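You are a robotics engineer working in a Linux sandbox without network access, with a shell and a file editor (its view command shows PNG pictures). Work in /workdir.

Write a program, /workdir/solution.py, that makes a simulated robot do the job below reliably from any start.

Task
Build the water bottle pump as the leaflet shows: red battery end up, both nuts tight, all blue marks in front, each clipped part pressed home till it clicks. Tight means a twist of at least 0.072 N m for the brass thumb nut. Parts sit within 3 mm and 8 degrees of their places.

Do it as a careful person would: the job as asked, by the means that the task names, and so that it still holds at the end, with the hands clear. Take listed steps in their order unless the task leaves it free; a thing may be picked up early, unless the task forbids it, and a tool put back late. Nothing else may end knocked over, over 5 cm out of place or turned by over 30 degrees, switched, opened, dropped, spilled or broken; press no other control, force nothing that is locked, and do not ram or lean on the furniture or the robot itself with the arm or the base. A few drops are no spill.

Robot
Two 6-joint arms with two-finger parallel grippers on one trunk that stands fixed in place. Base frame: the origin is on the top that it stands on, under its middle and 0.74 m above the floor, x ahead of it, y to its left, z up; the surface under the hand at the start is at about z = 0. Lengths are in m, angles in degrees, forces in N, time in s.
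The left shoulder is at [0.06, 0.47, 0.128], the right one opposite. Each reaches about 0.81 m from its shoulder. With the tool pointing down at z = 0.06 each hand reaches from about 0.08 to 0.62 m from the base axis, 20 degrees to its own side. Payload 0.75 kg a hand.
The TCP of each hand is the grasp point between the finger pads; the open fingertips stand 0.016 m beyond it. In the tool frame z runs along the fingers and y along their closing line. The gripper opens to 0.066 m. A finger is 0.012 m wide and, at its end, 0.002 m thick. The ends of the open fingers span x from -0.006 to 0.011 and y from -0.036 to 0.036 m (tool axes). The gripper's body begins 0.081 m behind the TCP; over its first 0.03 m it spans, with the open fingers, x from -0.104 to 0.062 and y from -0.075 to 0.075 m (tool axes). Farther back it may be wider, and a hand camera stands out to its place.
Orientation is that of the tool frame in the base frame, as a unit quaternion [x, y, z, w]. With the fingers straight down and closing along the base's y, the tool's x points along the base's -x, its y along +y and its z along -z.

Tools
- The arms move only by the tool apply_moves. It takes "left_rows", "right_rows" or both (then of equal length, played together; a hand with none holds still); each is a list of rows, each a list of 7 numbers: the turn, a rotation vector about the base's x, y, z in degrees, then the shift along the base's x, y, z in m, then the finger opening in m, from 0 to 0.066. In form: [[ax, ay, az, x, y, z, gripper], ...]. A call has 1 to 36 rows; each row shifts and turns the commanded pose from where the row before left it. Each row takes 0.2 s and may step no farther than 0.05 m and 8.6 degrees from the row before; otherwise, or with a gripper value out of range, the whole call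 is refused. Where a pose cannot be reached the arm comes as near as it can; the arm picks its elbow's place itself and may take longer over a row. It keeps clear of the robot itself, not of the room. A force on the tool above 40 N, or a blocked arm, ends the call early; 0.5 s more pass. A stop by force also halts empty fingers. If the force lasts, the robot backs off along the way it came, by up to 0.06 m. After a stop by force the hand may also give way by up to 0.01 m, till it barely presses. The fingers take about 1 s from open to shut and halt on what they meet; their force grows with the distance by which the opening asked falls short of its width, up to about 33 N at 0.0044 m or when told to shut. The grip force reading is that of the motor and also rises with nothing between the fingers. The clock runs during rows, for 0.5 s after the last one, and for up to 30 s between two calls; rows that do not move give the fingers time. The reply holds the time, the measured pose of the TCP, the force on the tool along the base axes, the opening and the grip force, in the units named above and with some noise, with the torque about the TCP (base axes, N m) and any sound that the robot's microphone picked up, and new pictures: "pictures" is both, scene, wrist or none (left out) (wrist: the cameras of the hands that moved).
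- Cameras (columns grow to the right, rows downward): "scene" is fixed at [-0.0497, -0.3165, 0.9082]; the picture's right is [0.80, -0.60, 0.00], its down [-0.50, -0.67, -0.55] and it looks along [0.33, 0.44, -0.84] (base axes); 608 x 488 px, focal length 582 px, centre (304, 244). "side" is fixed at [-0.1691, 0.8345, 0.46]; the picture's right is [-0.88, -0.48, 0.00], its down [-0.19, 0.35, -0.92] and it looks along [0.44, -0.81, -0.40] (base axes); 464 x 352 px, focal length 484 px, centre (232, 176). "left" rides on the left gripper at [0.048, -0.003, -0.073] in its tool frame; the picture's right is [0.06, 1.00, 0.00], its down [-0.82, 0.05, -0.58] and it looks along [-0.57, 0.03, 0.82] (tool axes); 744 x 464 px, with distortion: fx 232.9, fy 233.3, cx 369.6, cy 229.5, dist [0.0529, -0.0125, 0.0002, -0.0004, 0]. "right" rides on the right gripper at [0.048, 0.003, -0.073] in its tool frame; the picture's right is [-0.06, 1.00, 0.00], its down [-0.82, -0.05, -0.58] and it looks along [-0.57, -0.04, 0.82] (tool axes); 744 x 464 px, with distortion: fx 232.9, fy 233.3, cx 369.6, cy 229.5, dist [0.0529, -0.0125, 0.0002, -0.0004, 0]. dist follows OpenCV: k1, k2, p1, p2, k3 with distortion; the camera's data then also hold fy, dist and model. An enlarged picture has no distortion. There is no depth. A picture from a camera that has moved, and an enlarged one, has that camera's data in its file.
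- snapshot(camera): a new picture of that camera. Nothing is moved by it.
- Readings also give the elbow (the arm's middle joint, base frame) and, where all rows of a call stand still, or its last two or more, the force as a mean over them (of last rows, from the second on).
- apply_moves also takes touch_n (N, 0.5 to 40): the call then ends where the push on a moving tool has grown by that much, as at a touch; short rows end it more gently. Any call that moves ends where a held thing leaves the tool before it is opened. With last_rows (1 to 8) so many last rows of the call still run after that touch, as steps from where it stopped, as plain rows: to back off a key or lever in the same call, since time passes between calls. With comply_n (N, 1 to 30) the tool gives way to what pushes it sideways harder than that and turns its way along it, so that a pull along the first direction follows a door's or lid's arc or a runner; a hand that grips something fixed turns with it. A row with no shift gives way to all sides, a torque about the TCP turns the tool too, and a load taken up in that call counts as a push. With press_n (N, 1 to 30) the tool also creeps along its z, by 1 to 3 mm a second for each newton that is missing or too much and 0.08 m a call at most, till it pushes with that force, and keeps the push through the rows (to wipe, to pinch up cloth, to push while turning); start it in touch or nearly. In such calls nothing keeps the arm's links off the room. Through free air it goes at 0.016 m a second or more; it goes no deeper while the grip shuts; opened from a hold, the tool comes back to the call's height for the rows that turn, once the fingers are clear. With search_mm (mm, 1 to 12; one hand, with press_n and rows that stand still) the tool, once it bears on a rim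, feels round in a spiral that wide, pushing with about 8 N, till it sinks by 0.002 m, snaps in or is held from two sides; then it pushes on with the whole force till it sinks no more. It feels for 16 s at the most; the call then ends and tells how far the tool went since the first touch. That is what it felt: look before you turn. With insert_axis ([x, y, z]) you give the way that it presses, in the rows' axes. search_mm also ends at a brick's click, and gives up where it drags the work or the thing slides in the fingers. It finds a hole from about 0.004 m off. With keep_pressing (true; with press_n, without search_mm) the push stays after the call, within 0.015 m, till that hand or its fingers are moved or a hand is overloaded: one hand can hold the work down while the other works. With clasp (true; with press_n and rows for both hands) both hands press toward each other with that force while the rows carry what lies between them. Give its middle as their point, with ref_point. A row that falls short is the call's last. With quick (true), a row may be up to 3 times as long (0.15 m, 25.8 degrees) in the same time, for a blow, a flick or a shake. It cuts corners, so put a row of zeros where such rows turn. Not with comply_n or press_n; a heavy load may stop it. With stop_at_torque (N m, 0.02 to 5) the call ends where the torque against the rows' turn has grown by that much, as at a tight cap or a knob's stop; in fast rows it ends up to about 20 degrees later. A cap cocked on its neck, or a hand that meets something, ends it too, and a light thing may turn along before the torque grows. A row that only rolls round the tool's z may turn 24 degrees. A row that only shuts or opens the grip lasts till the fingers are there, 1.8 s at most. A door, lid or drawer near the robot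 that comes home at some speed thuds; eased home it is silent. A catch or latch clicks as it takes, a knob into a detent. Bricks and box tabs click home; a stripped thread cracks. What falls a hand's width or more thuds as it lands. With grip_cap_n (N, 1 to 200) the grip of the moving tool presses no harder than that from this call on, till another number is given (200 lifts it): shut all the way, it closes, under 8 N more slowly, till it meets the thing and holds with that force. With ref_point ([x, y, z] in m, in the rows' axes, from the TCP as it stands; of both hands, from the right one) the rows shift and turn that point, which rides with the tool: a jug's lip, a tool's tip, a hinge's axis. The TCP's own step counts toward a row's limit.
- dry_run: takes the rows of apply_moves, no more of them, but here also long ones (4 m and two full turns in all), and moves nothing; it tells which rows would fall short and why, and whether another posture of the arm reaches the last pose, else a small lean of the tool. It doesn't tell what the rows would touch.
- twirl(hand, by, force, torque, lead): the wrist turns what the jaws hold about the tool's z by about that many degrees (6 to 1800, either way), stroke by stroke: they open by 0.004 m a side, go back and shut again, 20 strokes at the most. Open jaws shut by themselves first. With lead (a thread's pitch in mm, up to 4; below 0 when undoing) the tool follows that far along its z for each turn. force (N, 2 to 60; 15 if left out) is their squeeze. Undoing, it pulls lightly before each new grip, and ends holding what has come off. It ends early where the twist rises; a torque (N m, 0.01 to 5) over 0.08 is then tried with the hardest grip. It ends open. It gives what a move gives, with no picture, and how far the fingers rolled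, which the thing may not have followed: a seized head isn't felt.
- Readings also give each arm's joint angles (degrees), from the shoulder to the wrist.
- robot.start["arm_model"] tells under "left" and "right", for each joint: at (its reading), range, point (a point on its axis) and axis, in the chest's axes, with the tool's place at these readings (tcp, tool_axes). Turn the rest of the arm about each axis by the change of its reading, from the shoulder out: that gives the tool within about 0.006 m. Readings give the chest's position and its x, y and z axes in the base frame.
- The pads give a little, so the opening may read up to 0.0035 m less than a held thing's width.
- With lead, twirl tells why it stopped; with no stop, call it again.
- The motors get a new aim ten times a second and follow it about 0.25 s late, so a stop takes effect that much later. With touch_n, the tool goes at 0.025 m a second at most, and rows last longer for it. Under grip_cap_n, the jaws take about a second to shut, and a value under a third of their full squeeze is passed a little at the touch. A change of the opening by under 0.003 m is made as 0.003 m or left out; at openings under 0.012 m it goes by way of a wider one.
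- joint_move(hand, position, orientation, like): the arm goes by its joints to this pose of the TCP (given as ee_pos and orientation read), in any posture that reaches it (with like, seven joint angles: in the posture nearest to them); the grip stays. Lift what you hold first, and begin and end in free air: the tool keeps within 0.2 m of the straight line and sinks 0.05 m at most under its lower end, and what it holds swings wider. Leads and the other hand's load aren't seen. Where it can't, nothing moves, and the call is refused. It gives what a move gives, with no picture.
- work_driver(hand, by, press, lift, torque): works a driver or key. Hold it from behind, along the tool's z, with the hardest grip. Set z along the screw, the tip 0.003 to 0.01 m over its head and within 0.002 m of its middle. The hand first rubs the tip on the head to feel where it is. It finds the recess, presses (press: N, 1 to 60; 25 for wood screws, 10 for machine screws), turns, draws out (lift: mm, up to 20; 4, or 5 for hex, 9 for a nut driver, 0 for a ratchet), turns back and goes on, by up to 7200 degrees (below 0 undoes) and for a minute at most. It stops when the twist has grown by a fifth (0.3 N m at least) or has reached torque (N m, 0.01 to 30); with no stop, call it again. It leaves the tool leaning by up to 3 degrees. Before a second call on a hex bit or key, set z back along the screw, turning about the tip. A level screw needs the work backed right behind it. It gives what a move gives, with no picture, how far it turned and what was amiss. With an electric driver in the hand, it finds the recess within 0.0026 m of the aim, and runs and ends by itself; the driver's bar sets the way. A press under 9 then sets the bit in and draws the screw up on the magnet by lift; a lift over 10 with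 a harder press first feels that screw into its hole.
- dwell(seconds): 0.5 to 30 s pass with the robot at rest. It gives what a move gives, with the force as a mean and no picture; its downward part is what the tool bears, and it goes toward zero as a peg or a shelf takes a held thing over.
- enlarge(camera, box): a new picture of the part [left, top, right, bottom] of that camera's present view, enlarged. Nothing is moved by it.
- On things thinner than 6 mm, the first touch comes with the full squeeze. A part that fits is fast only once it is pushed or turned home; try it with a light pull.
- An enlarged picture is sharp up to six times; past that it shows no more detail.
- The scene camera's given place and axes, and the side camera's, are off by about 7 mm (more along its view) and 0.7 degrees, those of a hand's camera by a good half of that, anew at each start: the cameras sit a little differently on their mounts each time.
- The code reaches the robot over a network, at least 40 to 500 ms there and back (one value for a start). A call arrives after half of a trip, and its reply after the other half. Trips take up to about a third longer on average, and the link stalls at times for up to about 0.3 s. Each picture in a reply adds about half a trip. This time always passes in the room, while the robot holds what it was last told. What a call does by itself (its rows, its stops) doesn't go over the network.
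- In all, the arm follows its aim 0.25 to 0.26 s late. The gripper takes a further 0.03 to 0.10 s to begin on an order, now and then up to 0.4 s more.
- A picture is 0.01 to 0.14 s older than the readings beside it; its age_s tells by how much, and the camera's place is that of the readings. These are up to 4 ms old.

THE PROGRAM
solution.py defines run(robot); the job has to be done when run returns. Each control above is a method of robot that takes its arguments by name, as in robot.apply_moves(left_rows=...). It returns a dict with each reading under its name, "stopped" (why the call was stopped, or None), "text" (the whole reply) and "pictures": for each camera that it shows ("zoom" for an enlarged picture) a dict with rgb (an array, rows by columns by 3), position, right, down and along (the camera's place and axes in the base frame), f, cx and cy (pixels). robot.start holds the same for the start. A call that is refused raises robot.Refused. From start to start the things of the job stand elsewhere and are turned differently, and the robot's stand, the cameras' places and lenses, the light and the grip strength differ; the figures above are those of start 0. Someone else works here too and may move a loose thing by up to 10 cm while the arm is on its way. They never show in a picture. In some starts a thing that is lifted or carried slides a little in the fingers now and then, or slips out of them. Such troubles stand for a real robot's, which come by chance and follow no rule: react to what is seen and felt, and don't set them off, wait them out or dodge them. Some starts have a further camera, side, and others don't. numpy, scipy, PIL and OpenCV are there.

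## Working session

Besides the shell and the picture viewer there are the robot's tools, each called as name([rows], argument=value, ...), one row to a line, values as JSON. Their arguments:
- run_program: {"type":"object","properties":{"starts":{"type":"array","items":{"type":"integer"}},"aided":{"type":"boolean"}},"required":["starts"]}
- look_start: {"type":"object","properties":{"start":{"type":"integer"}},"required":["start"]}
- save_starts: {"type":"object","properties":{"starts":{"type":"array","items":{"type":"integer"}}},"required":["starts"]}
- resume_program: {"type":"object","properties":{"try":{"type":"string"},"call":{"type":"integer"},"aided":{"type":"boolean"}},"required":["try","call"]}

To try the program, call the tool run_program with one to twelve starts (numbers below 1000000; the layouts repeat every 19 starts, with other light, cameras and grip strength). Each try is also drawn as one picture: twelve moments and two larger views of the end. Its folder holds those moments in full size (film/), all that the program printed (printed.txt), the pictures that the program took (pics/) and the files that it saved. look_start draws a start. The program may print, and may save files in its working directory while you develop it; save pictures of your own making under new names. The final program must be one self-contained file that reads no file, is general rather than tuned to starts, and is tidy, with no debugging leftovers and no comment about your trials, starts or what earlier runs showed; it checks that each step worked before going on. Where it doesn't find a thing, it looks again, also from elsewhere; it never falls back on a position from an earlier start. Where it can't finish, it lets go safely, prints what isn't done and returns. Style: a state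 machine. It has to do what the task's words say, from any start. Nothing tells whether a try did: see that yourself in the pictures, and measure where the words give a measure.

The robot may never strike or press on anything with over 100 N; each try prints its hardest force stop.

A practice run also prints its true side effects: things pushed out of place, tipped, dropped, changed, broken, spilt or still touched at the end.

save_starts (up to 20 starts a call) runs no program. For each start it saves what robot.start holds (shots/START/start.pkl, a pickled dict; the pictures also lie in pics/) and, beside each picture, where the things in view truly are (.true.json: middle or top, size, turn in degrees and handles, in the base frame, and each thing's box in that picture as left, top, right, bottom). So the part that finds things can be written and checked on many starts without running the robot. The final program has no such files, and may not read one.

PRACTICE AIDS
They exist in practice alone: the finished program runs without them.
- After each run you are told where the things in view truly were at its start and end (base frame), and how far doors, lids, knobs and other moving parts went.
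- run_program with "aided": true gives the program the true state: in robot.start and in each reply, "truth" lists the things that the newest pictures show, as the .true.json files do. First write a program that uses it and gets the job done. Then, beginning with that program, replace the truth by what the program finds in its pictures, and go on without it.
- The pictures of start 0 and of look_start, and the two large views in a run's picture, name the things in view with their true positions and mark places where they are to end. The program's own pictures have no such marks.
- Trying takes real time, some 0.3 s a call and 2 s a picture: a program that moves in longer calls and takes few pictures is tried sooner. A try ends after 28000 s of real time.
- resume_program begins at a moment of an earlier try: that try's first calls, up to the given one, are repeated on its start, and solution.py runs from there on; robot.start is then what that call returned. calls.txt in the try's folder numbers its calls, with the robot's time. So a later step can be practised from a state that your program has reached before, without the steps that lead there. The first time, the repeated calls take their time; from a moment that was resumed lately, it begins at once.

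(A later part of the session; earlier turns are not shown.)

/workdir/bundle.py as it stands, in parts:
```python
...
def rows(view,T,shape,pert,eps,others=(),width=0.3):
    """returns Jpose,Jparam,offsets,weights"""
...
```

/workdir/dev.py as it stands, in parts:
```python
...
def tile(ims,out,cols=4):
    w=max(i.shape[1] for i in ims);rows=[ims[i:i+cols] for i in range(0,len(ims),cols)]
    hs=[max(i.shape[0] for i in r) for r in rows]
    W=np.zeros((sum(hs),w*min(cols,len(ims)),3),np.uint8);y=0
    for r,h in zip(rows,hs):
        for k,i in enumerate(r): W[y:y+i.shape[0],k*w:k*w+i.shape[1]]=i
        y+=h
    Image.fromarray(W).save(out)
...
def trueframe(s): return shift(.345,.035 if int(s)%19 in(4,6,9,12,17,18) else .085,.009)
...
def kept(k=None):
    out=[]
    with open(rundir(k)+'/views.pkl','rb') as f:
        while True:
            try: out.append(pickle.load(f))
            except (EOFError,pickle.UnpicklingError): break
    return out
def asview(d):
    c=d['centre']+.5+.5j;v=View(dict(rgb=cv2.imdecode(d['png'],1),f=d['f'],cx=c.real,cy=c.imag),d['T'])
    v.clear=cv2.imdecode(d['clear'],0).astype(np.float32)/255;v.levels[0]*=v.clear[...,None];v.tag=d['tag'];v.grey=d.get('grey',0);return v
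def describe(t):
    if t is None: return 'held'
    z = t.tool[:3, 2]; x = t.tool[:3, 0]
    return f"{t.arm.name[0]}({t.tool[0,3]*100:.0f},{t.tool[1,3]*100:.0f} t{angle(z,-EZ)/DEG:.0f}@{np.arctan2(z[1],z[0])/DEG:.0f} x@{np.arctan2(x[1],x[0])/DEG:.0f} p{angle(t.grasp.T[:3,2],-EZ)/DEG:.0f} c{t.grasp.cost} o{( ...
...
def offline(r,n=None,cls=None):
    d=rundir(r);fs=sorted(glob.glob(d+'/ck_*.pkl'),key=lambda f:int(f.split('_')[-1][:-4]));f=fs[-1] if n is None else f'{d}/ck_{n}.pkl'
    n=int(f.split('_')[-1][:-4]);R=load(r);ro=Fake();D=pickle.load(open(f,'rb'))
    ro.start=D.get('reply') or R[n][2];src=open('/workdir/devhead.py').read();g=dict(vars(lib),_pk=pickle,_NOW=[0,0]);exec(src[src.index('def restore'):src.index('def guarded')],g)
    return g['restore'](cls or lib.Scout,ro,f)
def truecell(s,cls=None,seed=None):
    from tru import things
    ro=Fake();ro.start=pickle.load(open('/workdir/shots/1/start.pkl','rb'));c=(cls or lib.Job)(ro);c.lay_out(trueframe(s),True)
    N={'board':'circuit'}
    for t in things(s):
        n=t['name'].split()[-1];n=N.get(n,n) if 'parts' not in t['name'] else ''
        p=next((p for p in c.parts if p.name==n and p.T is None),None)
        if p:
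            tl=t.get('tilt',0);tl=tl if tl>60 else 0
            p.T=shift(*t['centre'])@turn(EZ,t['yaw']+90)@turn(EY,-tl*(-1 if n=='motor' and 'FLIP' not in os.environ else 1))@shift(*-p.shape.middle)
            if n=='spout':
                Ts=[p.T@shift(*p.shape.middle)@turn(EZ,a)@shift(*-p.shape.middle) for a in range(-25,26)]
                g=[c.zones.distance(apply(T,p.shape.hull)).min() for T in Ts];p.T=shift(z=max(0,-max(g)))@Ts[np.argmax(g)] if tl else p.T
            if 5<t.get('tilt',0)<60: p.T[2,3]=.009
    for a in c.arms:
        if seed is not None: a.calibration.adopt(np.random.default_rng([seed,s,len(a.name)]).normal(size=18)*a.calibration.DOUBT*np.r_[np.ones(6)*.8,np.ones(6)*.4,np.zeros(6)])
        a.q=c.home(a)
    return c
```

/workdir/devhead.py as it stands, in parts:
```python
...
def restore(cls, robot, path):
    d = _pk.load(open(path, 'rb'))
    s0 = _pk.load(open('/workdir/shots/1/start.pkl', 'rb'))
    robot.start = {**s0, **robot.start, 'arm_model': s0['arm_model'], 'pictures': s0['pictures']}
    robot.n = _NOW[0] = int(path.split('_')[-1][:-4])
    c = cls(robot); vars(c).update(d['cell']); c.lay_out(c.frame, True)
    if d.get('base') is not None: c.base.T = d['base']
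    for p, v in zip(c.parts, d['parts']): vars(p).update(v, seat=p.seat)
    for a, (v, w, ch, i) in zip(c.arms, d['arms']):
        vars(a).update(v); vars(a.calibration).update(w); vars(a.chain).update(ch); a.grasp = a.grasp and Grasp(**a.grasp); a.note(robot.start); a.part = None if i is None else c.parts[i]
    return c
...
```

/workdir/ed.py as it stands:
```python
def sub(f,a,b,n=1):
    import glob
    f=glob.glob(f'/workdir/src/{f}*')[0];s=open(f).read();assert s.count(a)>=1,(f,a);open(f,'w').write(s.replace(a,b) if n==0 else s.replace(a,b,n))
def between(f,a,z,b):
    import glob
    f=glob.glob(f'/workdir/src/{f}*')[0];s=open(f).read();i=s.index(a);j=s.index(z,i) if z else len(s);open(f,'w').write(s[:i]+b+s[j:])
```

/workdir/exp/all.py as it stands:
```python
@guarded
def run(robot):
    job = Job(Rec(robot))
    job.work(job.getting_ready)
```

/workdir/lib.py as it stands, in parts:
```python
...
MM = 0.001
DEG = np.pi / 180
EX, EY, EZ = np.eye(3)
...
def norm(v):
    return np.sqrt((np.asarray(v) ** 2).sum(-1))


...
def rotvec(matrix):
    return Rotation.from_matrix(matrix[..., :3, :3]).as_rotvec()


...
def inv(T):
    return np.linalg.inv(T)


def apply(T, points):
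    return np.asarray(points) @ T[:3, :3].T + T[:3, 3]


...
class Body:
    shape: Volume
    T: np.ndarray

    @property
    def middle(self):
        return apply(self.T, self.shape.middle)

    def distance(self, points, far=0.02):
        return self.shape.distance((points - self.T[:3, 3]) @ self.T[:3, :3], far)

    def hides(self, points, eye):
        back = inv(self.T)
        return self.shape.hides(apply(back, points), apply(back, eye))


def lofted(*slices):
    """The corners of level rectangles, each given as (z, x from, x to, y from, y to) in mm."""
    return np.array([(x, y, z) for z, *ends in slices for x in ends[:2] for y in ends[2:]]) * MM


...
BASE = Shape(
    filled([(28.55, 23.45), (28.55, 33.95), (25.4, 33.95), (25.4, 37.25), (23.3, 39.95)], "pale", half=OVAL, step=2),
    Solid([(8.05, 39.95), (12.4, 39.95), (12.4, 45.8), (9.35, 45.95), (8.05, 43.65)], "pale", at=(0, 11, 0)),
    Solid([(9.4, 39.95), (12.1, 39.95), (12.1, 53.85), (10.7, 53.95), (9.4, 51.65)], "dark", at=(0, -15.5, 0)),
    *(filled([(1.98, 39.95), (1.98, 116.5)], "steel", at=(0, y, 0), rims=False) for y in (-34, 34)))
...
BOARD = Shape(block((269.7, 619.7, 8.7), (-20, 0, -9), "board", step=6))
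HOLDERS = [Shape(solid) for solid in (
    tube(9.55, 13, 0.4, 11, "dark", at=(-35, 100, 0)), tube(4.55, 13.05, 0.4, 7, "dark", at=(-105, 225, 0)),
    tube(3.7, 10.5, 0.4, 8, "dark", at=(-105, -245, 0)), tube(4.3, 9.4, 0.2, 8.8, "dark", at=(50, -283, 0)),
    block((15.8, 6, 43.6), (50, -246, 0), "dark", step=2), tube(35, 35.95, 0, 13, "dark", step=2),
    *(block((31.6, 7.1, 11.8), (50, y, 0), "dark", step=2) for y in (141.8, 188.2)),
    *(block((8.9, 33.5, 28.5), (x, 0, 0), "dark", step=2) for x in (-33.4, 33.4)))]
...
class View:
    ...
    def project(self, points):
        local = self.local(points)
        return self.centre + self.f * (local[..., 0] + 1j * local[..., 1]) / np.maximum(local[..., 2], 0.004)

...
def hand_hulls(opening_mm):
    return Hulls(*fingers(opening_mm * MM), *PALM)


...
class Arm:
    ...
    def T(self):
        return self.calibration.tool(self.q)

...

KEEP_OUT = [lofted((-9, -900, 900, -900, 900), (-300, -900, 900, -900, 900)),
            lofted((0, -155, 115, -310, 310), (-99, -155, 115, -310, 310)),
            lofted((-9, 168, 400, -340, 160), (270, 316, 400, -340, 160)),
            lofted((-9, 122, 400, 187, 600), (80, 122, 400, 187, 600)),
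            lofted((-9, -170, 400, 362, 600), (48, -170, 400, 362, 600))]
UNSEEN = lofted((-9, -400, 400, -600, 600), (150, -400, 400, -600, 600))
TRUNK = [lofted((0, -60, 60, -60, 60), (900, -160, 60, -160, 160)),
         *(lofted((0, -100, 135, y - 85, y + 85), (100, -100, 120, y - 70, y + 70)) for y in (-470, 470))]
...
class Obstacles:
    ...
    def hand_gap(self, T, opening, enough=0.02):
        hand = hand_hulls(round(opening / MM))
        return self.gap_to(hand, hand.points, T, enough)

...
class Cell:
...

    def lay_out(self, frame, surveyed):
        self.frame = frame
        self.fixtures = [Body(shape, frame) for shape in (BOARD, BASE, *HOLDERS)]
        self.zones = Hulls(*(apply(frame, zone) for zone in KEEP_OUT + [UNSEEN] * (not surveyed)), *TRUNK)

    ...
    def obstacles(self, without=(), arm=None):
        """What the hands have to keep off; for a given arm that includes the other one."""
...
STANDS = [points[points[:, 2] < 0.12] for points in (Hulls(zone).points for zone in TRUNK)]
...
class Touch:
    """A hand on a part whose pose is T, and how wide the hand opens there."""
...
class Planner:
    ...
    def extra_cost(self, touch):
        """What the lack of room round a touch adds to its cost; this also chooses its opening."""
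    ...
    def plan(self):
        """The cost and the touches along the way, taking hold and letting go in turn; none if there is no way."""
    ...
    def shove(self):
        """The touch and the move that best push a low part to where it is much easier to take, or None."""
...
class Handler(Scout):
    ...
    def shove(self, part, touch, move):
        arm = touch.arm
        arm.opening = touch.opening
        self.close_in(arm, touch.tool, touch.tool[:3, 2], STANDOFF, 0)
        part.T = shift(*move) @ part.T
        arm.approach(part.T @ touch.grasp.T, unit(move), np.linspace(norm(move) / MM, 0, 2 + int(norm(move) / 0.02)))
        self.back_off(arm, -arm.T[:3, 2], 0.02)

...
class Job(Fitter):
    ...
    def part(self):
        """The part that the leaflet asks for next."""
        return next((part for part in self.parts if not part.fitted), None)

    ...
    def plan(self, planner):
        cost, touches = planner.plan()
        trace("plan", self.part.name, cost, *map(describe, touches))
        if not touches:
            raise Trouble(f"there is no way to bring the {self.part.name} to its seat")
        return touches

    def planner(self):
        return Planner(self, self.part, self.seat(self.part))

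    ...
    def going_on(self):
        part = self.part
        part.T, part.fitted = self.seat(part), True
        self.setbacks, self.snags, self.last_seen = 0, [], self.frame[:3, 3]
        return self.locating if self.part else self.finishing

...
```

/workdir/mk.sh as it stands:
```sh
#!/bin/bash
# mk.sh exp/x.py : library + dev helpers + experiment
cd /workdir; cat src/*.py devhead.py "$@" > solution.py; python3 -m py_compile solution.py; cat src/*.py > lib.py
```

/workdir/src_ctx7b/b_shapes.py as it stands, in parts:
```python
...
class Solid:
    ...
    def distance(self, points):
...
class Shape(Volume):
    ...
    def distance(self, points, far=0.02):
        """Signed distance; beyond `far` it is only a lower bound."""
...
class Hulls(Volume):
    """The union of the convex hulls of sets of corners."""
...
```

look_start(start=30)

```text
time_s: 0.0
left_ee_pos: [0.3233, 0.2657, 0.2748]
left_orientation: [0.002, 1.0, 0.004, -0.008]
left_contact_force: [1.3, 0.3, -0.1]
left_ft_torque: [-0.03, 0.01, 0.02]
left_grip_width: 0.0659
left_grip_force: 0.0
left_joint angles: [37.7, -3.7, 0.0, 85.4, 0.2, 99.4, 37.5]
left_elbow: [0.092, 0.4452, 0.431]
right_ee_pos: [0.283, -0.054, 0.272]
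right_orientation: [-0.004, 1.0, -0.01, -0.005]
right_contact_force: [0.4, 0.7, 1.0]
right_ft_torque: [-0.02, 0.04, -0.04]
right_grip_width: 0.0659
right_grip_force: 0.0
right_joint angles: [61.8, 29.1, 0.0, 39.3, 0.0, 113.0, 61.3]
right_elbow: [0.154, -0.295, 0.3611]
chest position: [-0.0, 0.0, 0.128]
chest axes: [[1.0, 0.0, 0.0], [0.0, 1.0, 0.0], [0.0, 0.0, 1.0]]
pictures: runs/031_start30/pics/000_scene.png, runs/031_start30/pics/000_right.png, runs/031_start30/pics/000_left.png, runs/031_start30/pics/000_side.png
```

View /workdir/v/a.png

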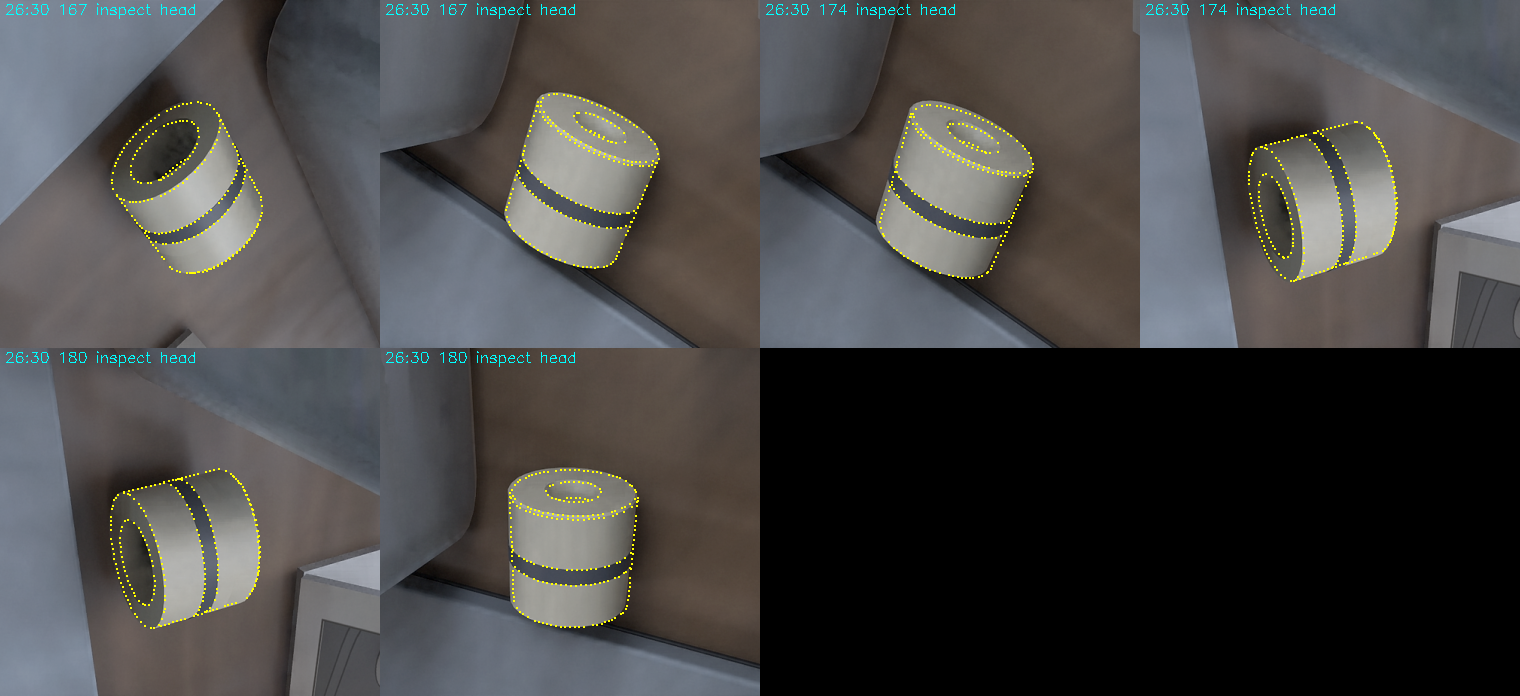

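View /workdir/runs/031_start30/pics/000_scene.png

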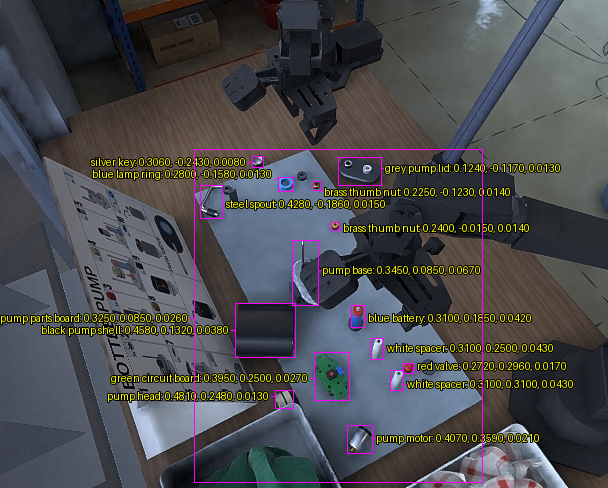

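```bash
cd /workdir && export OMP_NUM_THREADS=1 OPENBLAS_NUM_THREADS=1 && grep -n "class Hulls" -A32 src/b_shapes.py; python3 - <<'EOF'
from dev import *
c=offline('26:30',167,lib.Job);P=c.planner();print(c.frame[:3,3],rotvec(c.frame)/DEG,apply(inv(c.frame),c.part.middle)/MM)
Z=[Hulls(apply(c.frame,z)) for z in KEEP_OUT];rows=[]
for pair,(arm,g) in enumerate(P.pairs):
    for s in range(len(P.spins)):
        if np.isfinite(P.costs[0,pair,s]):
            t=Touch(arm,g,P.stations[0]@P.spins[s]);o=g.width+5*MM;h=hand_hulls(round(o/MM))
            gz=[z.distance(apply(t.tool,h.points)).min()/MM for z in Z]
            rows.append((P.obstacles.hand_gap(t.tool,o)/MM,describe(t),g.width,np.round(gz,1),round(P.costs[0,pair,s],2),P.extra_cost(t)))
for r in sorted(rows,key=lambda r:-r[0])[:8]: print(*r)
for r in sorted([r for r in rows if r[2]<.025],key=lambda r:-r[0])[:4]: print(*r)
EOF
```

```text
205:class Hulls(Volume):
206-    """The union of the convex hulls of sets of corners."""
207-
208-    def __init__(self, *corner_sets):
209-        super().__init__(np.vstack(corner_sets))
210-        hulls = [ConvexHull(corners) for corners in corner_sets]
211-        planes = [np.unique(hull.equations.round(5), axis=0) for hull in hulls]
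212-        self.planes, self.firsts = np.vstack(planes), np.cumsum([0, *map(len, planes[:-1])])
213-        sides = [hull.points[np.delete(face, k)] for hull in hulls for i, face in enumerate(hull.simplices)
214-                 for k, j in enumerate(hull.neighbors[i]) if i < j and norm(hull.equations[i] - hull.equations[j]) > 1e-4]
215-        self.points = np.vstack([*corner_sets, *(a + np.outer(spaced(norm(b - a), 14 * MM), b - a) for a, b in sides)])
216-
217-    def distance(self, points, far=None):
218-        gaps = self.planes[:, :3] @ points.T + self.planes[:, 3:]
219-        return np.min([part.max(0) for part in np.split(gaps, self.firsts[1:])], axis=0)
[0.34 0.09 0.01] [ 0.    0.   -0.74] [137.6  163.07   2.05]
-0.6726592190656744 l(48,25 t15@89 x@-91 p90 c0.55 o-11.1) 0.0221 [ 11.5   7.1  -0.7   9.  116.1] 0.6 inf
-0.9663012269555127 l(48,25 t15@89 x@-1 p90 c0.25 o-13.0) 0.026000000000000002 [  3.6  10.    8.1  -1.  143.4] 0.31 inf
-1.7876990059234077 l(48,25 t25@34 x@174 p110 c0.25 o-13.0) 0.026000000000000002 [  1.9   6.3  24.6  -0.9 140. ] 0.35 inf
-1.9973081679449112 l(48,25 t0@-1 x@89 p90 c0.3 o-11.1) 0.0221 [  9.1   6.    1.6  -2.  134.9] 0.31 inf
-1.997308296177669 l(48,25 t0@-1 x@89 p90 c0.55 o-11.1) 0.0221 [ 13.1   7.1   3.4  -2.  134.9] 0.56 inf
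-2.0015745215258285 l(48,25 t15@89 x@-1 p90 c0.0 o-13.0) 0.026000000000000002 [ -0.2   8.7   6.3  -2.  142.4] 0.06 inf
-2.4867477359382106 l(48,25 t15@89 x@-91 p90 c0.3 o-11.1) 0.0221 [  7.6   4.6  -2.5   8.  115. ] 0.35 inf
-2.561992571579852 l(48,25 t15@89 x@89 p90 c0.55 o-11.1) 0.0221 [ 11.7   7.1  -2.6  10.  157.9] 0.6 inf
-0.6726592190656744 l(48,25 t15@89 x@-91 p90 c0.55 o-11.1) 0.0221 [ 11.5   7.1  -0.7   9.  116.1] 0.6 inf
-1.9973081679449112 l(48,25 t0@-1 x@89 p90 c0.3 o-11.1) 0.0221 [  9.1   6.    1.6  -2.  134.9] 0.31 inf
-1.997308296177669 l(48,25 t0@-1 x@89 p90 c0.55 o-11.1) 0.0221 [ 13.1   7.1   3.4  -2.  134.9] 0.56 inf
-2.4867477359382106 l(48,25 t15@89 x@-91 p90 c0.3 o-11.1) 0.0221 [  7.6   4.6  -2.5   8.  115. ] 0.35 inf
```

```bash
cd /workdir && export OMP_NUM_THREADS=1 OPENBLAS_NUM_THREADS=1 && python3 - <<'EOF'
from dev import *
c=offline('26:30',167,lib.Job);K=kept('26:30');ims=[]
tgt=apply(c.frame,np.array([[140,187,60],[200,150,60],[140,170,0]])*MM)
for k in K:
    for d in k['views']:
        v=asview(d);px=v.project(tgt);H,W=v.clear.shape
        if ((px.real>0)&(px.real<W)&(px.imag>0)&(px.imag<H)).all():
            im=(255*(v.rgb/255.)**.7).astype(np.uint8)
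            segs=[((122,187,80),(300,187,80)),((122,187,80),(122,300,80)),((122,187,80),(122,187,-9)),((122,187,-9),(300,187,-9)),((168,160,-9),(168,0,-9)),((168,160,-9),(242,160,130))]
            for a,b in segs:
                p=v.project(apply(c.frame,np.linspace(a,b,60)*MM))
                for z in p:
                    if 0<=z.real<W and 0<=z.imag<H: cv2.circle(im,(int(z.real),int(z.imag)),1,(255,255,0),-1)
            print(k['tag'][:2],k['call'],v.T[:3,3],W,H);ims.append(cv2.resize(im,None,fx=760/max(W,H),fy=760/max(W,H),interpolation=cv2.INTER_AREA))
tile(ims[:4],'v/a.png',2)
EOF
```

```text
('identify', [('valve', None), ('battery', None), ('head', None), ('motor', None), ('spacer', None), ('spacer', None), ('circuit', None), ('nut', None), ('nut', None), ('shell', None), ('lid', None), ('spout', None), ('ring', None), ('key', None)]) 83 [0.4  0.35 0.39] 744 462
```

```bash
cd /workdir && export OMP_NUM_THREADS=1 OPENBLAS_NUM_THREADS=1 && python3 - <<'EOF'
from dev import *
c=offline('26:30',167,lib.Job);K=kept('26:30');ims=[]
tgt=apply(c.frame,np.array([[140,187,50]])*MM)
for k in K:
    for d in k['views']:
        v=asview(d);px=v.project(tgt);H,W=v.clear.shape
        if ((px.real>20)&(px.real<W-20)&(px.imag>20)&(px.imag<H-20)).all():
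            r=int(.11*v.f/norm(v.T[:3,3]-tgt[0]));l,t=max(0,int(px[0].real)-r),max(0,int(px[0].imag)-r)
            im=(255*(v.rgb[t:t+2*r,l:l+2*r]/255.)**.7).astype(np.uint8);s=500/max(im.shape);im=cv2.resize(im,None,fx=s,fy=s,interpolation=cv2.INTER_CUBIC)
            segs=[((122,187,80),(300,187,80)),((122,187,80),(122,300,80)),((122,187,80),(122,187,-9)),((122,187,-9),(300,187,-9)),((168,160,-9),(168,0,-9)),((168,160,-9),(242,160,130))]
            for a,b in segs:
                p=(v.project(apply(c.frame,np.linspace(a,b,40)*MM))-l-1j*t)*s
                for z in p:
                    if 0<=z.real<600 and 0<=z.imag<600: cv2.circle(im,(int(z.real),int(z.imag)),1,(255,255,0),-1)
            print(k['tag'][0],k['call'],apply(inv(c.frame),v.T[:3,3])/MM,W,H);ims.append(im)
tile(ims[:6],'v/a.png',3)
EOF
```

```text
identify 83 [ 52.85 256.89 378.51] 744 462
pump 123 [ -64.33 -158.72  118.31] 744 462
result 123 [ -64.33 -158.72  118.31] 744 462
inspect 167 [ 45.91 136.62 140.08] 744 462
inspect 167 [195.84 100.93 150.09] 744 462
inspect 174 [198.64 103.61 147.61] 744 462
inspect 174 [ 68.14 224.09 137.39] 744 462
inspect 180 [ 67.99 225.44 136.91] 744 462
inspect 180 [200.93  98.48 143.03] 744 462
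inspect 186 [200.93  98.38 143.03] 744 462
inspect 186 [ 67.61 223.09 139.12] 744 462
inspect 193 [ 68.15 223.95 139.5 ] 744 462
inspect 193 [201.44  98.48 141.45] 744 462
inspect 199 [201.44  98.48 141.45] 744 462
inspect 199 [ 68.83 224.02 138.08] 744 462
inspect 205 [ 68.98 224.35 138.25] 744 462
inspect 205 [200.27  98.82 142.02] 744 462
inspect 211 [200.44  98.51 143.61] 744 462
inspect 211 [ 67.65 223.84 138.98] 744 462
```

View /workdir/v/a.png

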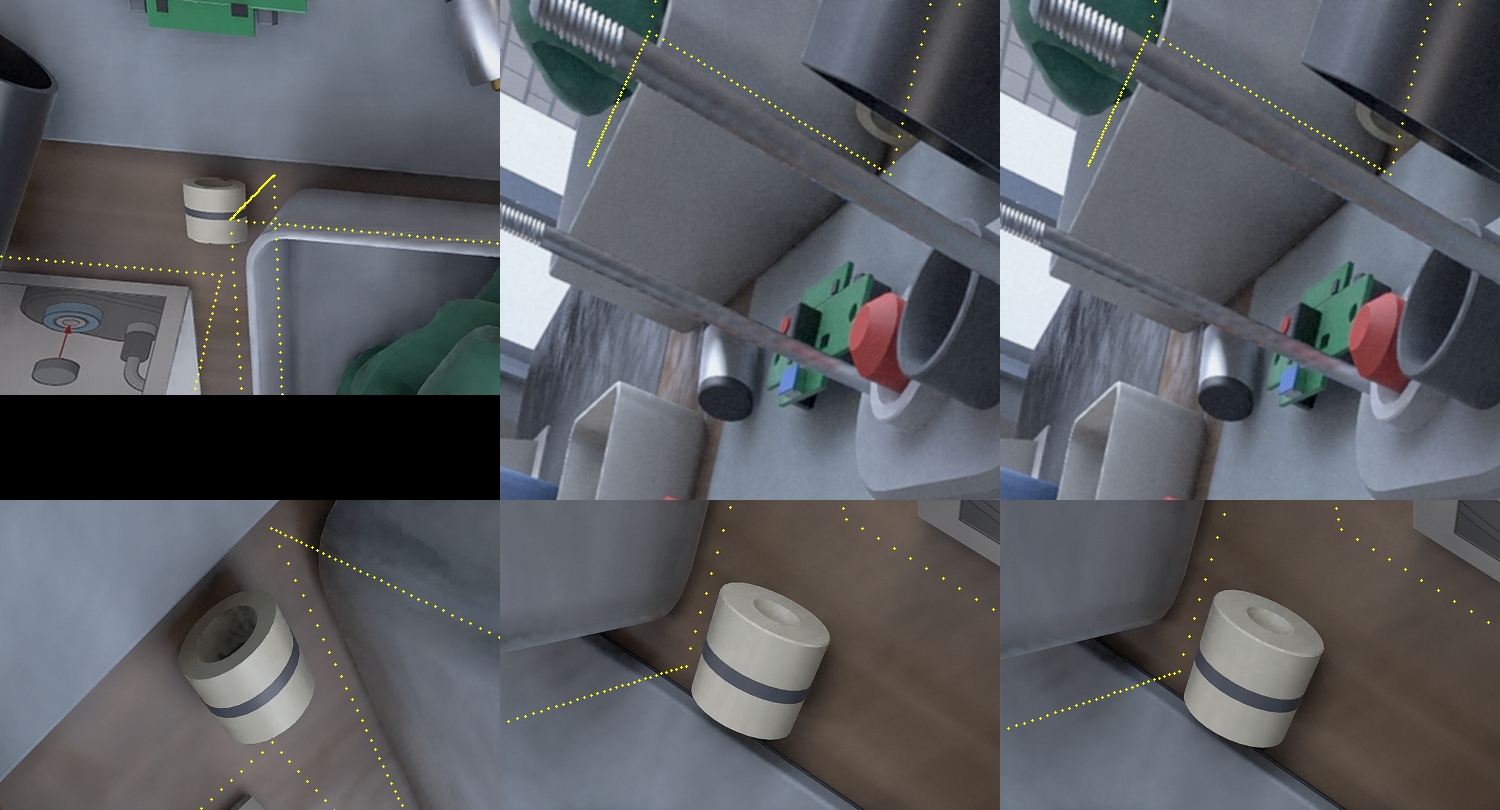

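```bash
cd /workdir && export OMP_NUM_THREADS=1 OPENBLAS_NUM_THREADS=1 && grep -n "lay_out\|zones" src/g_find.py src/k_job.py; cat t7.py; nproc; cat src/g_find.py
```

```text
src/g_find.py:210:        self.lay_out(self.frame, surveyed=True)
src/k_job.py:36:        self.lay_out(pose(rot(EZ * rotvec(T)[2]), [*T[:2, 3], BOARD_TOP]), surveyed=False)
from dev import *
import lib,time
# t7.py names layouts(ints or RUN:start) ; env SEED
for r in sys.argv[2:]:
    c=offline(r,cls=lib.Job) if ':' in r else truecell(int(r),seed=int(os.environ['SEED']) if 'SEED' in os.environ else None)
    lib.trace=lambda *a:o.append(' '.join(str(round(x,2) if isinstance(x,float) else x) for x in a[2:]))
    for a in c.arms: a.q=c.home(a)
    for p in c.parts:
        t=time.process_time();o=[]
        if (sys.argv[1]=='all' or p.name in sys.argv[1]) and p.T is not None:
            P=Planner(c,p,c.frame@p.seat);cost,ts=P.plan()
            o=[round(cost,2),*map(describe,ts)]
            sh=P.shove()
            if sh: o=[o[0],'SHOVE',o[-1]]
            if sh or cost>float(os.environ.get('MIN',0)): print(r,p.name,round(time.process_time()-t,1),*o)
        p.T=c.frame@p.seat
1


# ---------------------------------------------------------------------------
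# Finding loose parts
# ---------------------------------------------------------------------------

# The cues in the order of search, each with the size of its spots.
CUES = {"green": 0.04, "red": 0.015, "sky": 0.03, "brass": 0.014, "cream": 0.024, "dark": 0.056, None: 0.024}
WORK_AREA = Hulls(lofted((-9, -330, 185, -480, 375), (25, -330, 185, -480, 375)))
CLUTTER = [Hulls(zone).points for zone in KEEP_OUT[2:]]
STANDS = [points[points[:, 2] < 0.12] for points in (Hulls(zone).points for zone in TRUNK)]


def floor_height(frame, point):
    """The height of the board or, beside it, of the table."""
    return frame[2, 3] - BOARD_TOP * (BOARD.distance(apply(inv(frame), [point]) * [1, 1, 0])[0] > 1 * MM)


def floor_scale(view, frame):
    """Pixels per metre on the board in the middle of a view."""
    return view.f * view.ray(complex(*view.clear.shape[::-1]) / 2)[2] / (frame[2, 3] - view.eye[2])


def silhouette(view, bodies, margin):
    """A mask of the bodies, wider by so many pixels."""
    mask = np.zeros_like(view.clear)
    for body in bodies:
        for solid in body.shape.solids:
            corners = apply(solid.at, solid.rims[0]) if solid.rims.size else solid.box
            cv2.fillConvexPoly(mask, view.outline(apply(body.T, corners)), 1)
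    return cv2.dilate(mask, np.ones((3 + 2 * int(margin),) * 2))


def unexplained(view, cue, frame, known):
    """How much each pixel of the work area shows of a paint or, without one, of edges, apart from the known bodies."""
    free, scale = np.zeros_like(view.clear), floor_scale(view, frame)
    cv2.fillConvexPoly(free, view.outline(apply(frame, WORK_AREA.points)), 1)
    for points in [apply(frame, zone) for zone in CLUTTER] + STANDS:
        cv2.fillConvexPoly(free, view.outline(points), 0)
    free *= cv2.erode(view.clear, np.ones((7, 7))) * (1 - silhouette(view, known[1:], 1.5 * MM * scale))
    if cue:
        return free * likeness(log_colour(cv2.blur(view.rgb, (3, 3))) - view.grey, cue).astype(np.float32)
    rims = apply(frame @ BOARD.solids[0].at, BOARD.solids[0].rims[0]).reshape(2, -1, 3)
    cv2.polylines(free, [view.outline(rim) for rim in rims], True, 0, 4 + int(1.5 * MM * scale))
    return cv2.dilate(free * (norm(view.levels[0]) > 0.6), np.ones((1 + int(1.2 * MM * scale),) * 2))


def clues(marks, size):
    """Strengths and pixels of the spots, about so many pixels wide, where the marks are densest."""
    density, found = cv2.GaussianBlur(marks[::2, ::2], (0, 0), 0.19 * size), []
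    while len(found) < 5 and density.max() > 0.2:
        row, column = np.unravel_index(density.argmax(), density.shape)
        found.append((density.max(), 2 * complex(column, row)))
        cv2.circle(density, (int(column), int(row)), int(0.6 * size), 0, -1)
    return found


def explained_share(view, marks, pixel, body):
    """How much of the patch of marks at a pixel a body accounts for."""
    scale = view.scale(body.middle)
    labels = cv2.connectedComponents(np.uint8(cv2.GaussianBlur(marks, (0, 0), 4 * MM * scale) > 0.17))[1]
    patch = marks * (labels == labels[int(pixel.imag), int(pixel.real)])
    return (patch * silhouette(view, [body], 2 * MM * scale)).sum() / (patch.sum() + 1)


def placings(kind, frame, view, ray):
    """Scores and poses of ways in which the kind could lie with its telling paint on the ray."""
    shape = kind.shape
    anchors = [shape.points[shape.paints == kind.cue].mean(0)] if kind.cue else [
        part.mean(0) for part in np.array_split(shape.points, int(1 + shape.radius / 0.02))]
    reach = 4 * MM + (0.45 if kind.cue in (None, "dark") else 0.25) * shape.radius
    for tilt in kind.tilts:
        yaws = 1 if kind.round and tilt % 180 == 0 else int(np.clip(shape.radius / 0.0012, 12, 36))
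        for yaw in np.arange(yaws) * 360 / yaws:
            edges = None
            for anchor in anchors:
                T = turn(EZ, yaw) @ turn(EY, tilt) @ shift(*-anchor)
                height, place = -apply(T, shape.hull)[:, 2].min(), frame[:3, 3]
                for _ in range(2):
                    place = view.eye + ray * (floor_height(frame, place) + height - view.eye[2]) / ray[2]
                T = shift(*place) @ T
                if edges is None:
                    edges, origin = visible_edges(view, [Body(shape, T)], most=80, border=300), T[:3, 3]
                if edges.shape[1] > 8:
                    for score, move in best_shifts(view, edges[0] + T[:3, 3] - origin, edges[1], reach):
                        yield score * edges.shape[1] ** 0.2, shift(*(move - ray * move[2] / ray[2])) @ T


def fit_part(views, shape, T, spread, reach, others, **options):
    """Fit a part about its middle; the score tells how well both its edges and its paints match."""
    middle = shift(*shape.middle)
    fit = fit_bodies(views, [Body(shape, T)], T @ middle, spread, reach, others, **options)
    fit.T = fit.T @ inv(middle)
    fit.score *= paint_match(views, Body(shape, fit.T), others) ** 0.7
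    return fit


def ranged(views, shape, T, ray):
    """T moved along a ray to where the views agree with it best."""
    steps, scores = np.arange(-0.022, 0.012, 0.001), 0
    for view in views:
        points, tangents = visible_edges(view, [Body(shape, T)], most=110, border=300)
        if len(points):
            edges = view.blurred(0.5 * MM * view.scale(T[:3, 3]))
            scores += response(edges, *view.trace(points + steps[:, None, None] * ray, tangents)).mean(1)
    return shift(*steps[np.argmax(scores - 2 * np.abs(steps))] * ray) @ T


def merit(fit):
    """A fit's worth beside fits of other shapes or poses: the more edges it explains, the better."""
    return fit.score * (fit.count / fit.views) ** 0.25


def recognise(views, kind, frame, known, ray):
    """The best fit of the kind to what the first view shows along the ray; the other views have to agree."""
    shape, view = kind.shape, views[0]
    starts = sorted(placings(kind, frame, view, ray), key=lambda start: -start[0])[:16]
    starts.sort(key=lambda start: -start[0] * (0.2 + paint_match([view], Body(shape, start[1]))))
    best = Fit(None, 0.0, 0, None)
    for _, T in starts[:6]:
        middle = apply(T, shape.middle)
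        seconds = [other for other in views[1:] if other.shows(ball(middle, 0.4 * shape.radius)).all()][:2]
        near = [body for body in known[1:] if any(in_line(body, other.eye, middle, shape.radius) for other in (view, *seconds))]
        fit = fit_part([view], shape, T, spread_of(7, [6, 6, 4]), 0.15 * shape.radius, near, tries=2, guesses=12)
        if seconds and fit.score > 0.6 * best.score + 0.1:
            T = ranged(seconds, shape, fit.T, unit(middle - view.eye))
            fit = fit_part([view, *seconds], shape, T, spread_of(10, 6), 0, near)
        best = max(best, fit, key=merit)
    return best


def settled(views, shape, fit, others):
    """The fit again, but level, if the part as good as lies or stands level."""
    up = fit.T[2, :3]
    level = unit(up * (np.abs(up) > 0.12))
    if shape is SPOUT or angle(up, level) < 1e-3:
        return fit
    T = shift(*apply(fit.T, shape.middle)) @ pose(fit.T[:3, :3] @ swing(level, up)) @ shift(*-shape.middle)
    again = fit_part(views, shape, T, spread_of([0.02, 0.02, 2], 1), 0, others)
    return again if again.score > 0.93 * fit.score else fit


def in_line(body, eye, target, radius):
    """Whether a body may hide some of a ball round the target."""
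    ray = unit(target - eye)
    along = np.clip((body.middle - eye) @ ray, 0, norm(target - eye))
    return norm(body.middle - eye - along * ray) < body.shape.radius + radius


TILES = [(x, y, 0) for y, way in ((0.26, 1), (0, -1), (-0.26, 1)) for x in (-0.19, -0.04, 0.11)[::way]]
SLANTS = [EZ, *(rot(EZ * way * DEG) @ unit(np.array([-0.5, 0, 1])) for way in (0, 120, 240))]


class Scout(Cell):
    """A cell that can find its parts."""

    def nearest_arm(self, target):
        return min(self.arms, key=lambda arm: norm(target - arm.chain.shoulder))

    def look(self, arm, target, radius, distance, cost, leans=STEEP):
        """A view of a ball round the target; `cost` rates the camera's attitudes and its directions from the target."""
        self.park(self.other(arm))
        obstacles = self.obstacles(arm=arm)
        for farther in (0, 0.04, 0.1):
            poses, q = self.viewpoints(arm, target, distance + farther, leans)
            costs = cost(poses[:, :3, :3], unit((poses @ arm.calibration.mount)[:, :3, 3] - target))
            q = q[np.argsort(costs + 0.15 * np.abs(q - arm.q).max(1))[:150]]
            if self.travel(arm, (goal for goal in q if obstacles.arm_gap(arm, goal) > 0.012), must=farther == 0.1):
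                return arm.view(ball(target, radius))

    def overlook(self, target, slant=EZ):
        """A wide view of the table round the target."""
        return self.look(self.nearest_arm(target), target, 0.105, 0.38,
                         lambda R, ways: 2 * norm(ways - slant) - 0.7 * np.abs(R[:, 1, 1]))

    def identify(self, views):
        """Give the missing parts the poses that best explain spots in the views."""
        keep(views, "identify", [(p.name, p.T) for p in self.parts], self.frame)
        for cue, size in CUES.items():
            tried = []
            while len(tried) < 12 and (missing := {part.name: part for part in self.missing() if part.kind.cue == cue}):
                known = self.bodies()
                marks = {view: unexplained(view, cue, self.frame, known) for view in views}
                spots = [(strength * view.centrality(pixel), view, pixel) for view in views
                         for strength, pixel in clues(marks[view], size * floor_scale(view, self.frame))
                         if not any(view is old and abs(pixel - old_pixel) < 25 for old, old_pixel in tried)]
                if not spots:
                    break
                _, view, pixel = max(spots, key=lambda spot: spot[0])
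                tried.append((view, pixel))
                ordered, rated = sorted(views, key=lambda other: other is not view), []
                for part in missing.values():
                    fit = recognise(ordered, part.kind, self.frame, known, view.ray(pixel))
                    if fit.score > 0.2:
                        share = explained_share(view, marks[view], pixel, Body(part.shape, fit.T))
                        trace("identify", part.name, fit.score, fit.views, share, fit.T[:3, 3] / MM)
                        fit.score *= 0.6 + 0.4 * share
                        rated.append((merit(fit) * (1 + share), fit, part))
                if rated:
                    _, fit, part = max(rated, key=lambda rating: rating[0])
                    if fit.score > 0.32:
                        trace("identified", part.name)
                        part.T, part.mark_seen = fit.T, False

    def missing(self):
        return [part for part in self.parts if part.T is None]

    def survey(self):
        self.identify([self.overlook(apply(self.frame, tile)) for tile in TILES])
        self.lay_out(self.frame, surveyed=True)

    def search(self, part, focus):
        """Look for a missing part, from the focus outward and then again from other sides."""
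        tiles = sorted(apply(self.frame, TILES), key=lambda tile: norm(tile - focus))
        for slant in SLANTS:
            for target in [focus * [1, 1, 0], *tiles]:
                self.identify([self.overlook(target, slant)])
                if part.T is not None:
                    return
        raise Trouble(f"the {part.name} is nowhere to be seen")

    def screens(self, arm, without):
        """What may hide things from an arm's camera."""
        return [self.other(arm).hand, *(body for body in self.bodies()[1:] if body not in without)]

    def close_ups(self, arm, body, target, radius, steep=True):
        """Two views, from well apart, of a ball round the target, with as little as may be hiding the body."""
        leans, slope = (STEEP, 0.83) if steep else (SHALLOW, 0.45)
        screens = [other for other in self.screens(arm, [body]) if norm(other.middle - body.middle) < other.shape.radius + 0.1]
        points = apply(body.T, body.shape.hull[::len(body.shape.hull) // 9])
        views = []

        def cost(R, ways):
            eyes, spots = np.repeat(target + 0.25 * ways, len(points), axis=0), np.tile(points, (len(ways), 1))
            hidden = np.zeros(len(spots), bool)
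            for screen in screens:
                hidden |= screen.hides(spots, eyes)
            return (3 * hidden.reshape(len(ways), -1).mean(1) + 1.5 * np.abs(ways[:, 2] - slope)
                    + sum(2.2 * np.maximum(0.83 - norm(np.cross(ways, unit(view.eye - target))), 0) for view in views))

        for _ in range(2):
            views.append(self.look(arm, target, radius, 0.11 + 1.6 * radius, cost, leans))
        return views

    def inspect(self, part):
        """Measure a loose part's pose closely; it is missing again if it is not where it was thought to be."""
        middle, others = part.middle, self.bodies([part])
        arm = self.nearest_arm(middle)
        views = self.close_ups(arm, part, middle, part.shape.radius + 0.012)
        fits = [fit_part(views, part.shape, part.T, spread_of(10, 4), 6 * MM, others[1:], guesses=12),
                *(recognise(views[::way], part.kind, self.frame, others, unit(middle - views[::way][0].eye)) for way in (1, -1))]
        fit = settled(views, part.shape, max(fits, key=lambda fit: merit(fit) * fit.views), others[1:])
        trace("inspect", part.name, fit.score, np.array([f.score for f in fits]), (apply(fit.T, part.shape.middle) - middle) / MM, fit.T[2, :3])
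        keep(views, "inspect", part.name, fit.T)
        part.T = fit.T if fit.score > 0.4 and fit.views == 2 else None
        if part.T is None:
            self.search(part, middle)
            raise Trouble(f"the {part.name} was not where it was expected")
        if part.name == "shell":
            self.find_mark(arm, part, views)

    def find_mark(self, arm, part, views):
        """The shell looks the same four ways round but for its blue mark, which may be underneath if it lies."""
        sides, part.mark_seen = [side for side in (part.T, part.T @ turn(EZ, 180)) if side[2, 0] < 0.5], False
        for aside, side in itertools.product((0, 40, -40), sides):
            outward = -side[:3, 0]
            face = part.middle + SHELL.high[0] * outward
            view = max(views, key=lambda view: unit(view.eye - face) @ outward)
            if aside or unit(view.eye - face) @ outward < 0.3:
                slant = unit(rot(EZ * aside * DEG) @ outward + EZ)
                view = self.look(arm, face, 0.07, 0.25, lambda R, ways: 2 * norm(ways - slant))
            for T in (side, side @ SHELL_TURNS[1]):
                blue = likeness(view.colours(apply(T, SHELL_MARK)), "blue").mean()
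                trace("mark", blue, unit(view.eye - face) @ outward)
                keep([view], "mark", part.name, T)
                if blue > 0.3:
                    part.T, part.mark_seen = T, True
                    return
            if len(sides) == 1:
                return
        raise Trouble("the shell's blue mark is not to be seen")
```

```bash
cd /workdir && export OMP_NUM_THREADS=1 OPENBLAS_NUM_THREADS=1 && python3 - <<'EOF'
from ed import *
between('f_cell','    def lay_out','    @property\n    def base','''    def lay_out(self, frame):
        self.frame = frame
        self.fixtures = [Body(shape, frame) for shape in (BOARD, BASE, *HOLDERS)]
        self.fence([*CLUTTER, UNSEEN])

    def fence(self, zones):
        """Keep the hands out of some zones of the board's frame, and off the table, the board and the trunk."""
        self.zones = Hulls(*(apply(self.frame, zone) for zone in (*FLOORS, *zones)), *TRUNK)

''')
between('f_cell','KEEP_OUT = ','UNSEEN = ','''FLOORS = [lofted((-9, -900, 900, -900, 900), (-300, -900, 900, -900, 900)),
          lofted((0, -155, 115, -310, 310), (-99, -155, 115, -310, 310))]
# The leaflet and the bins beside the board, with room to spare and, for a part in a corner, with less of it.
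CLUTTER = [lofted((-9, 168, 400, -340, 160), (270, 316, 400, -340, 160)),
           lofted((-9, 122, 400, 187, 600), (80, 122, 400, 187, 600)),
           lofted((-9, -170, 400, 362, 600), (48, -170, 400, 362, 600))]
CLOSE_CLUTTER = [zone + 4 * MM * (EX + EY) for zone in CLUTTER]
''')
sub('g_find','CLUTTER = [Hulls(zone).points for zone in KEEP_OUT[2:]]','CLUTTER_POINTS = [Hulls(zone).points for zone in CLUTTER]')
sub('g_find','for zone in CLUTTER] + STANDS','for zone in CLUTTER_POINTS] + STANDS')
sub('g_find','self.lay_out(self.frame, surveyed=True)','self.fence(CLUTTER)')
sub('k_job',', surveyed=False)',')')
sub('k_job','''        if not touches:
''','''        if not touches:
            self.fence(CLOSE_CLUTTER)
''')
sub('k_job','''        return self.locating if self.part else self.finishing''','''        self.fence(CLUTTER)
        return self.locating if self.part else self.finishing''')
s=open('devhead.py').read().replace('c.lay_out(c.frame, True)','c.lay_out(c.frame); c.fence(CLUTTER)');open('devhead.py','w').write(s)
s=open('dev.py').read().replace('c.lay_out(trueframe(s),True)','c.lay_out(trueframe(s));c.fence(CLUTTER)');open('dev.py','w').write(s)
EOF
./mk.sh exp/all.py; python3 - <<'EOF'
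from dev import *
for ck in (167,174,180):
    c=offline('26:30',ck,lib.Job);c.fence(CLOSE_CLUTTER);P=c.planner();cost,ts=P.plan();print(cost,*map(describe,ts));print(c.planner().shove())
EOF
```

```text
3.8858415695284396 l(48,25 t15@89 x@-91 p90 c0.3 o7.0) l(23,12 t0@70 x@70 p90 c0.3 o7.0) l(23,13 t45@-20 x@-20 p45 c0.0 o7.0) l(23,12 t45@-15 x@165 p45 c0.0 o7.0) l(23,12 t0@0 x@105 p0 c0.0 o7.0) l(34,10 t0@0 x@-91 p0 c0.0 o3.0)
None
4.028028277807202 l(48,25 t15@90 x@0 p90 c0.25 o2.5) l(24,12 t0@150 x@-120 p90 c0.25 o7.0) l(23,12 t45@60 x@-120 p45 c0.0 o7.0) l(23,12 t45@-15 x@-15 p45 c0.0 o7.0) l(23,12 t0@0 x@105 p0 c0.0 o7.0) l(34,10 t0@0 x@-91 p0 c0.0 o3.0)
None
3.614799795302387 l(48,25 t15@90 x@0 p90 c0.0 o2.5) l(24,12 t0@150 x@-120 p90 c0.0 o7.0) l(23,12 t45@60 x@-120 p45 c0.0 o7.0) l(23,12 t45@-15 x@-15 p45 c0.0 o7.0) l(23,12 t0@0 x@105 p0 c0.0 o7.0) l(34,10 t0@0 x@-91 p0 c0.0 o3.0)
None
```

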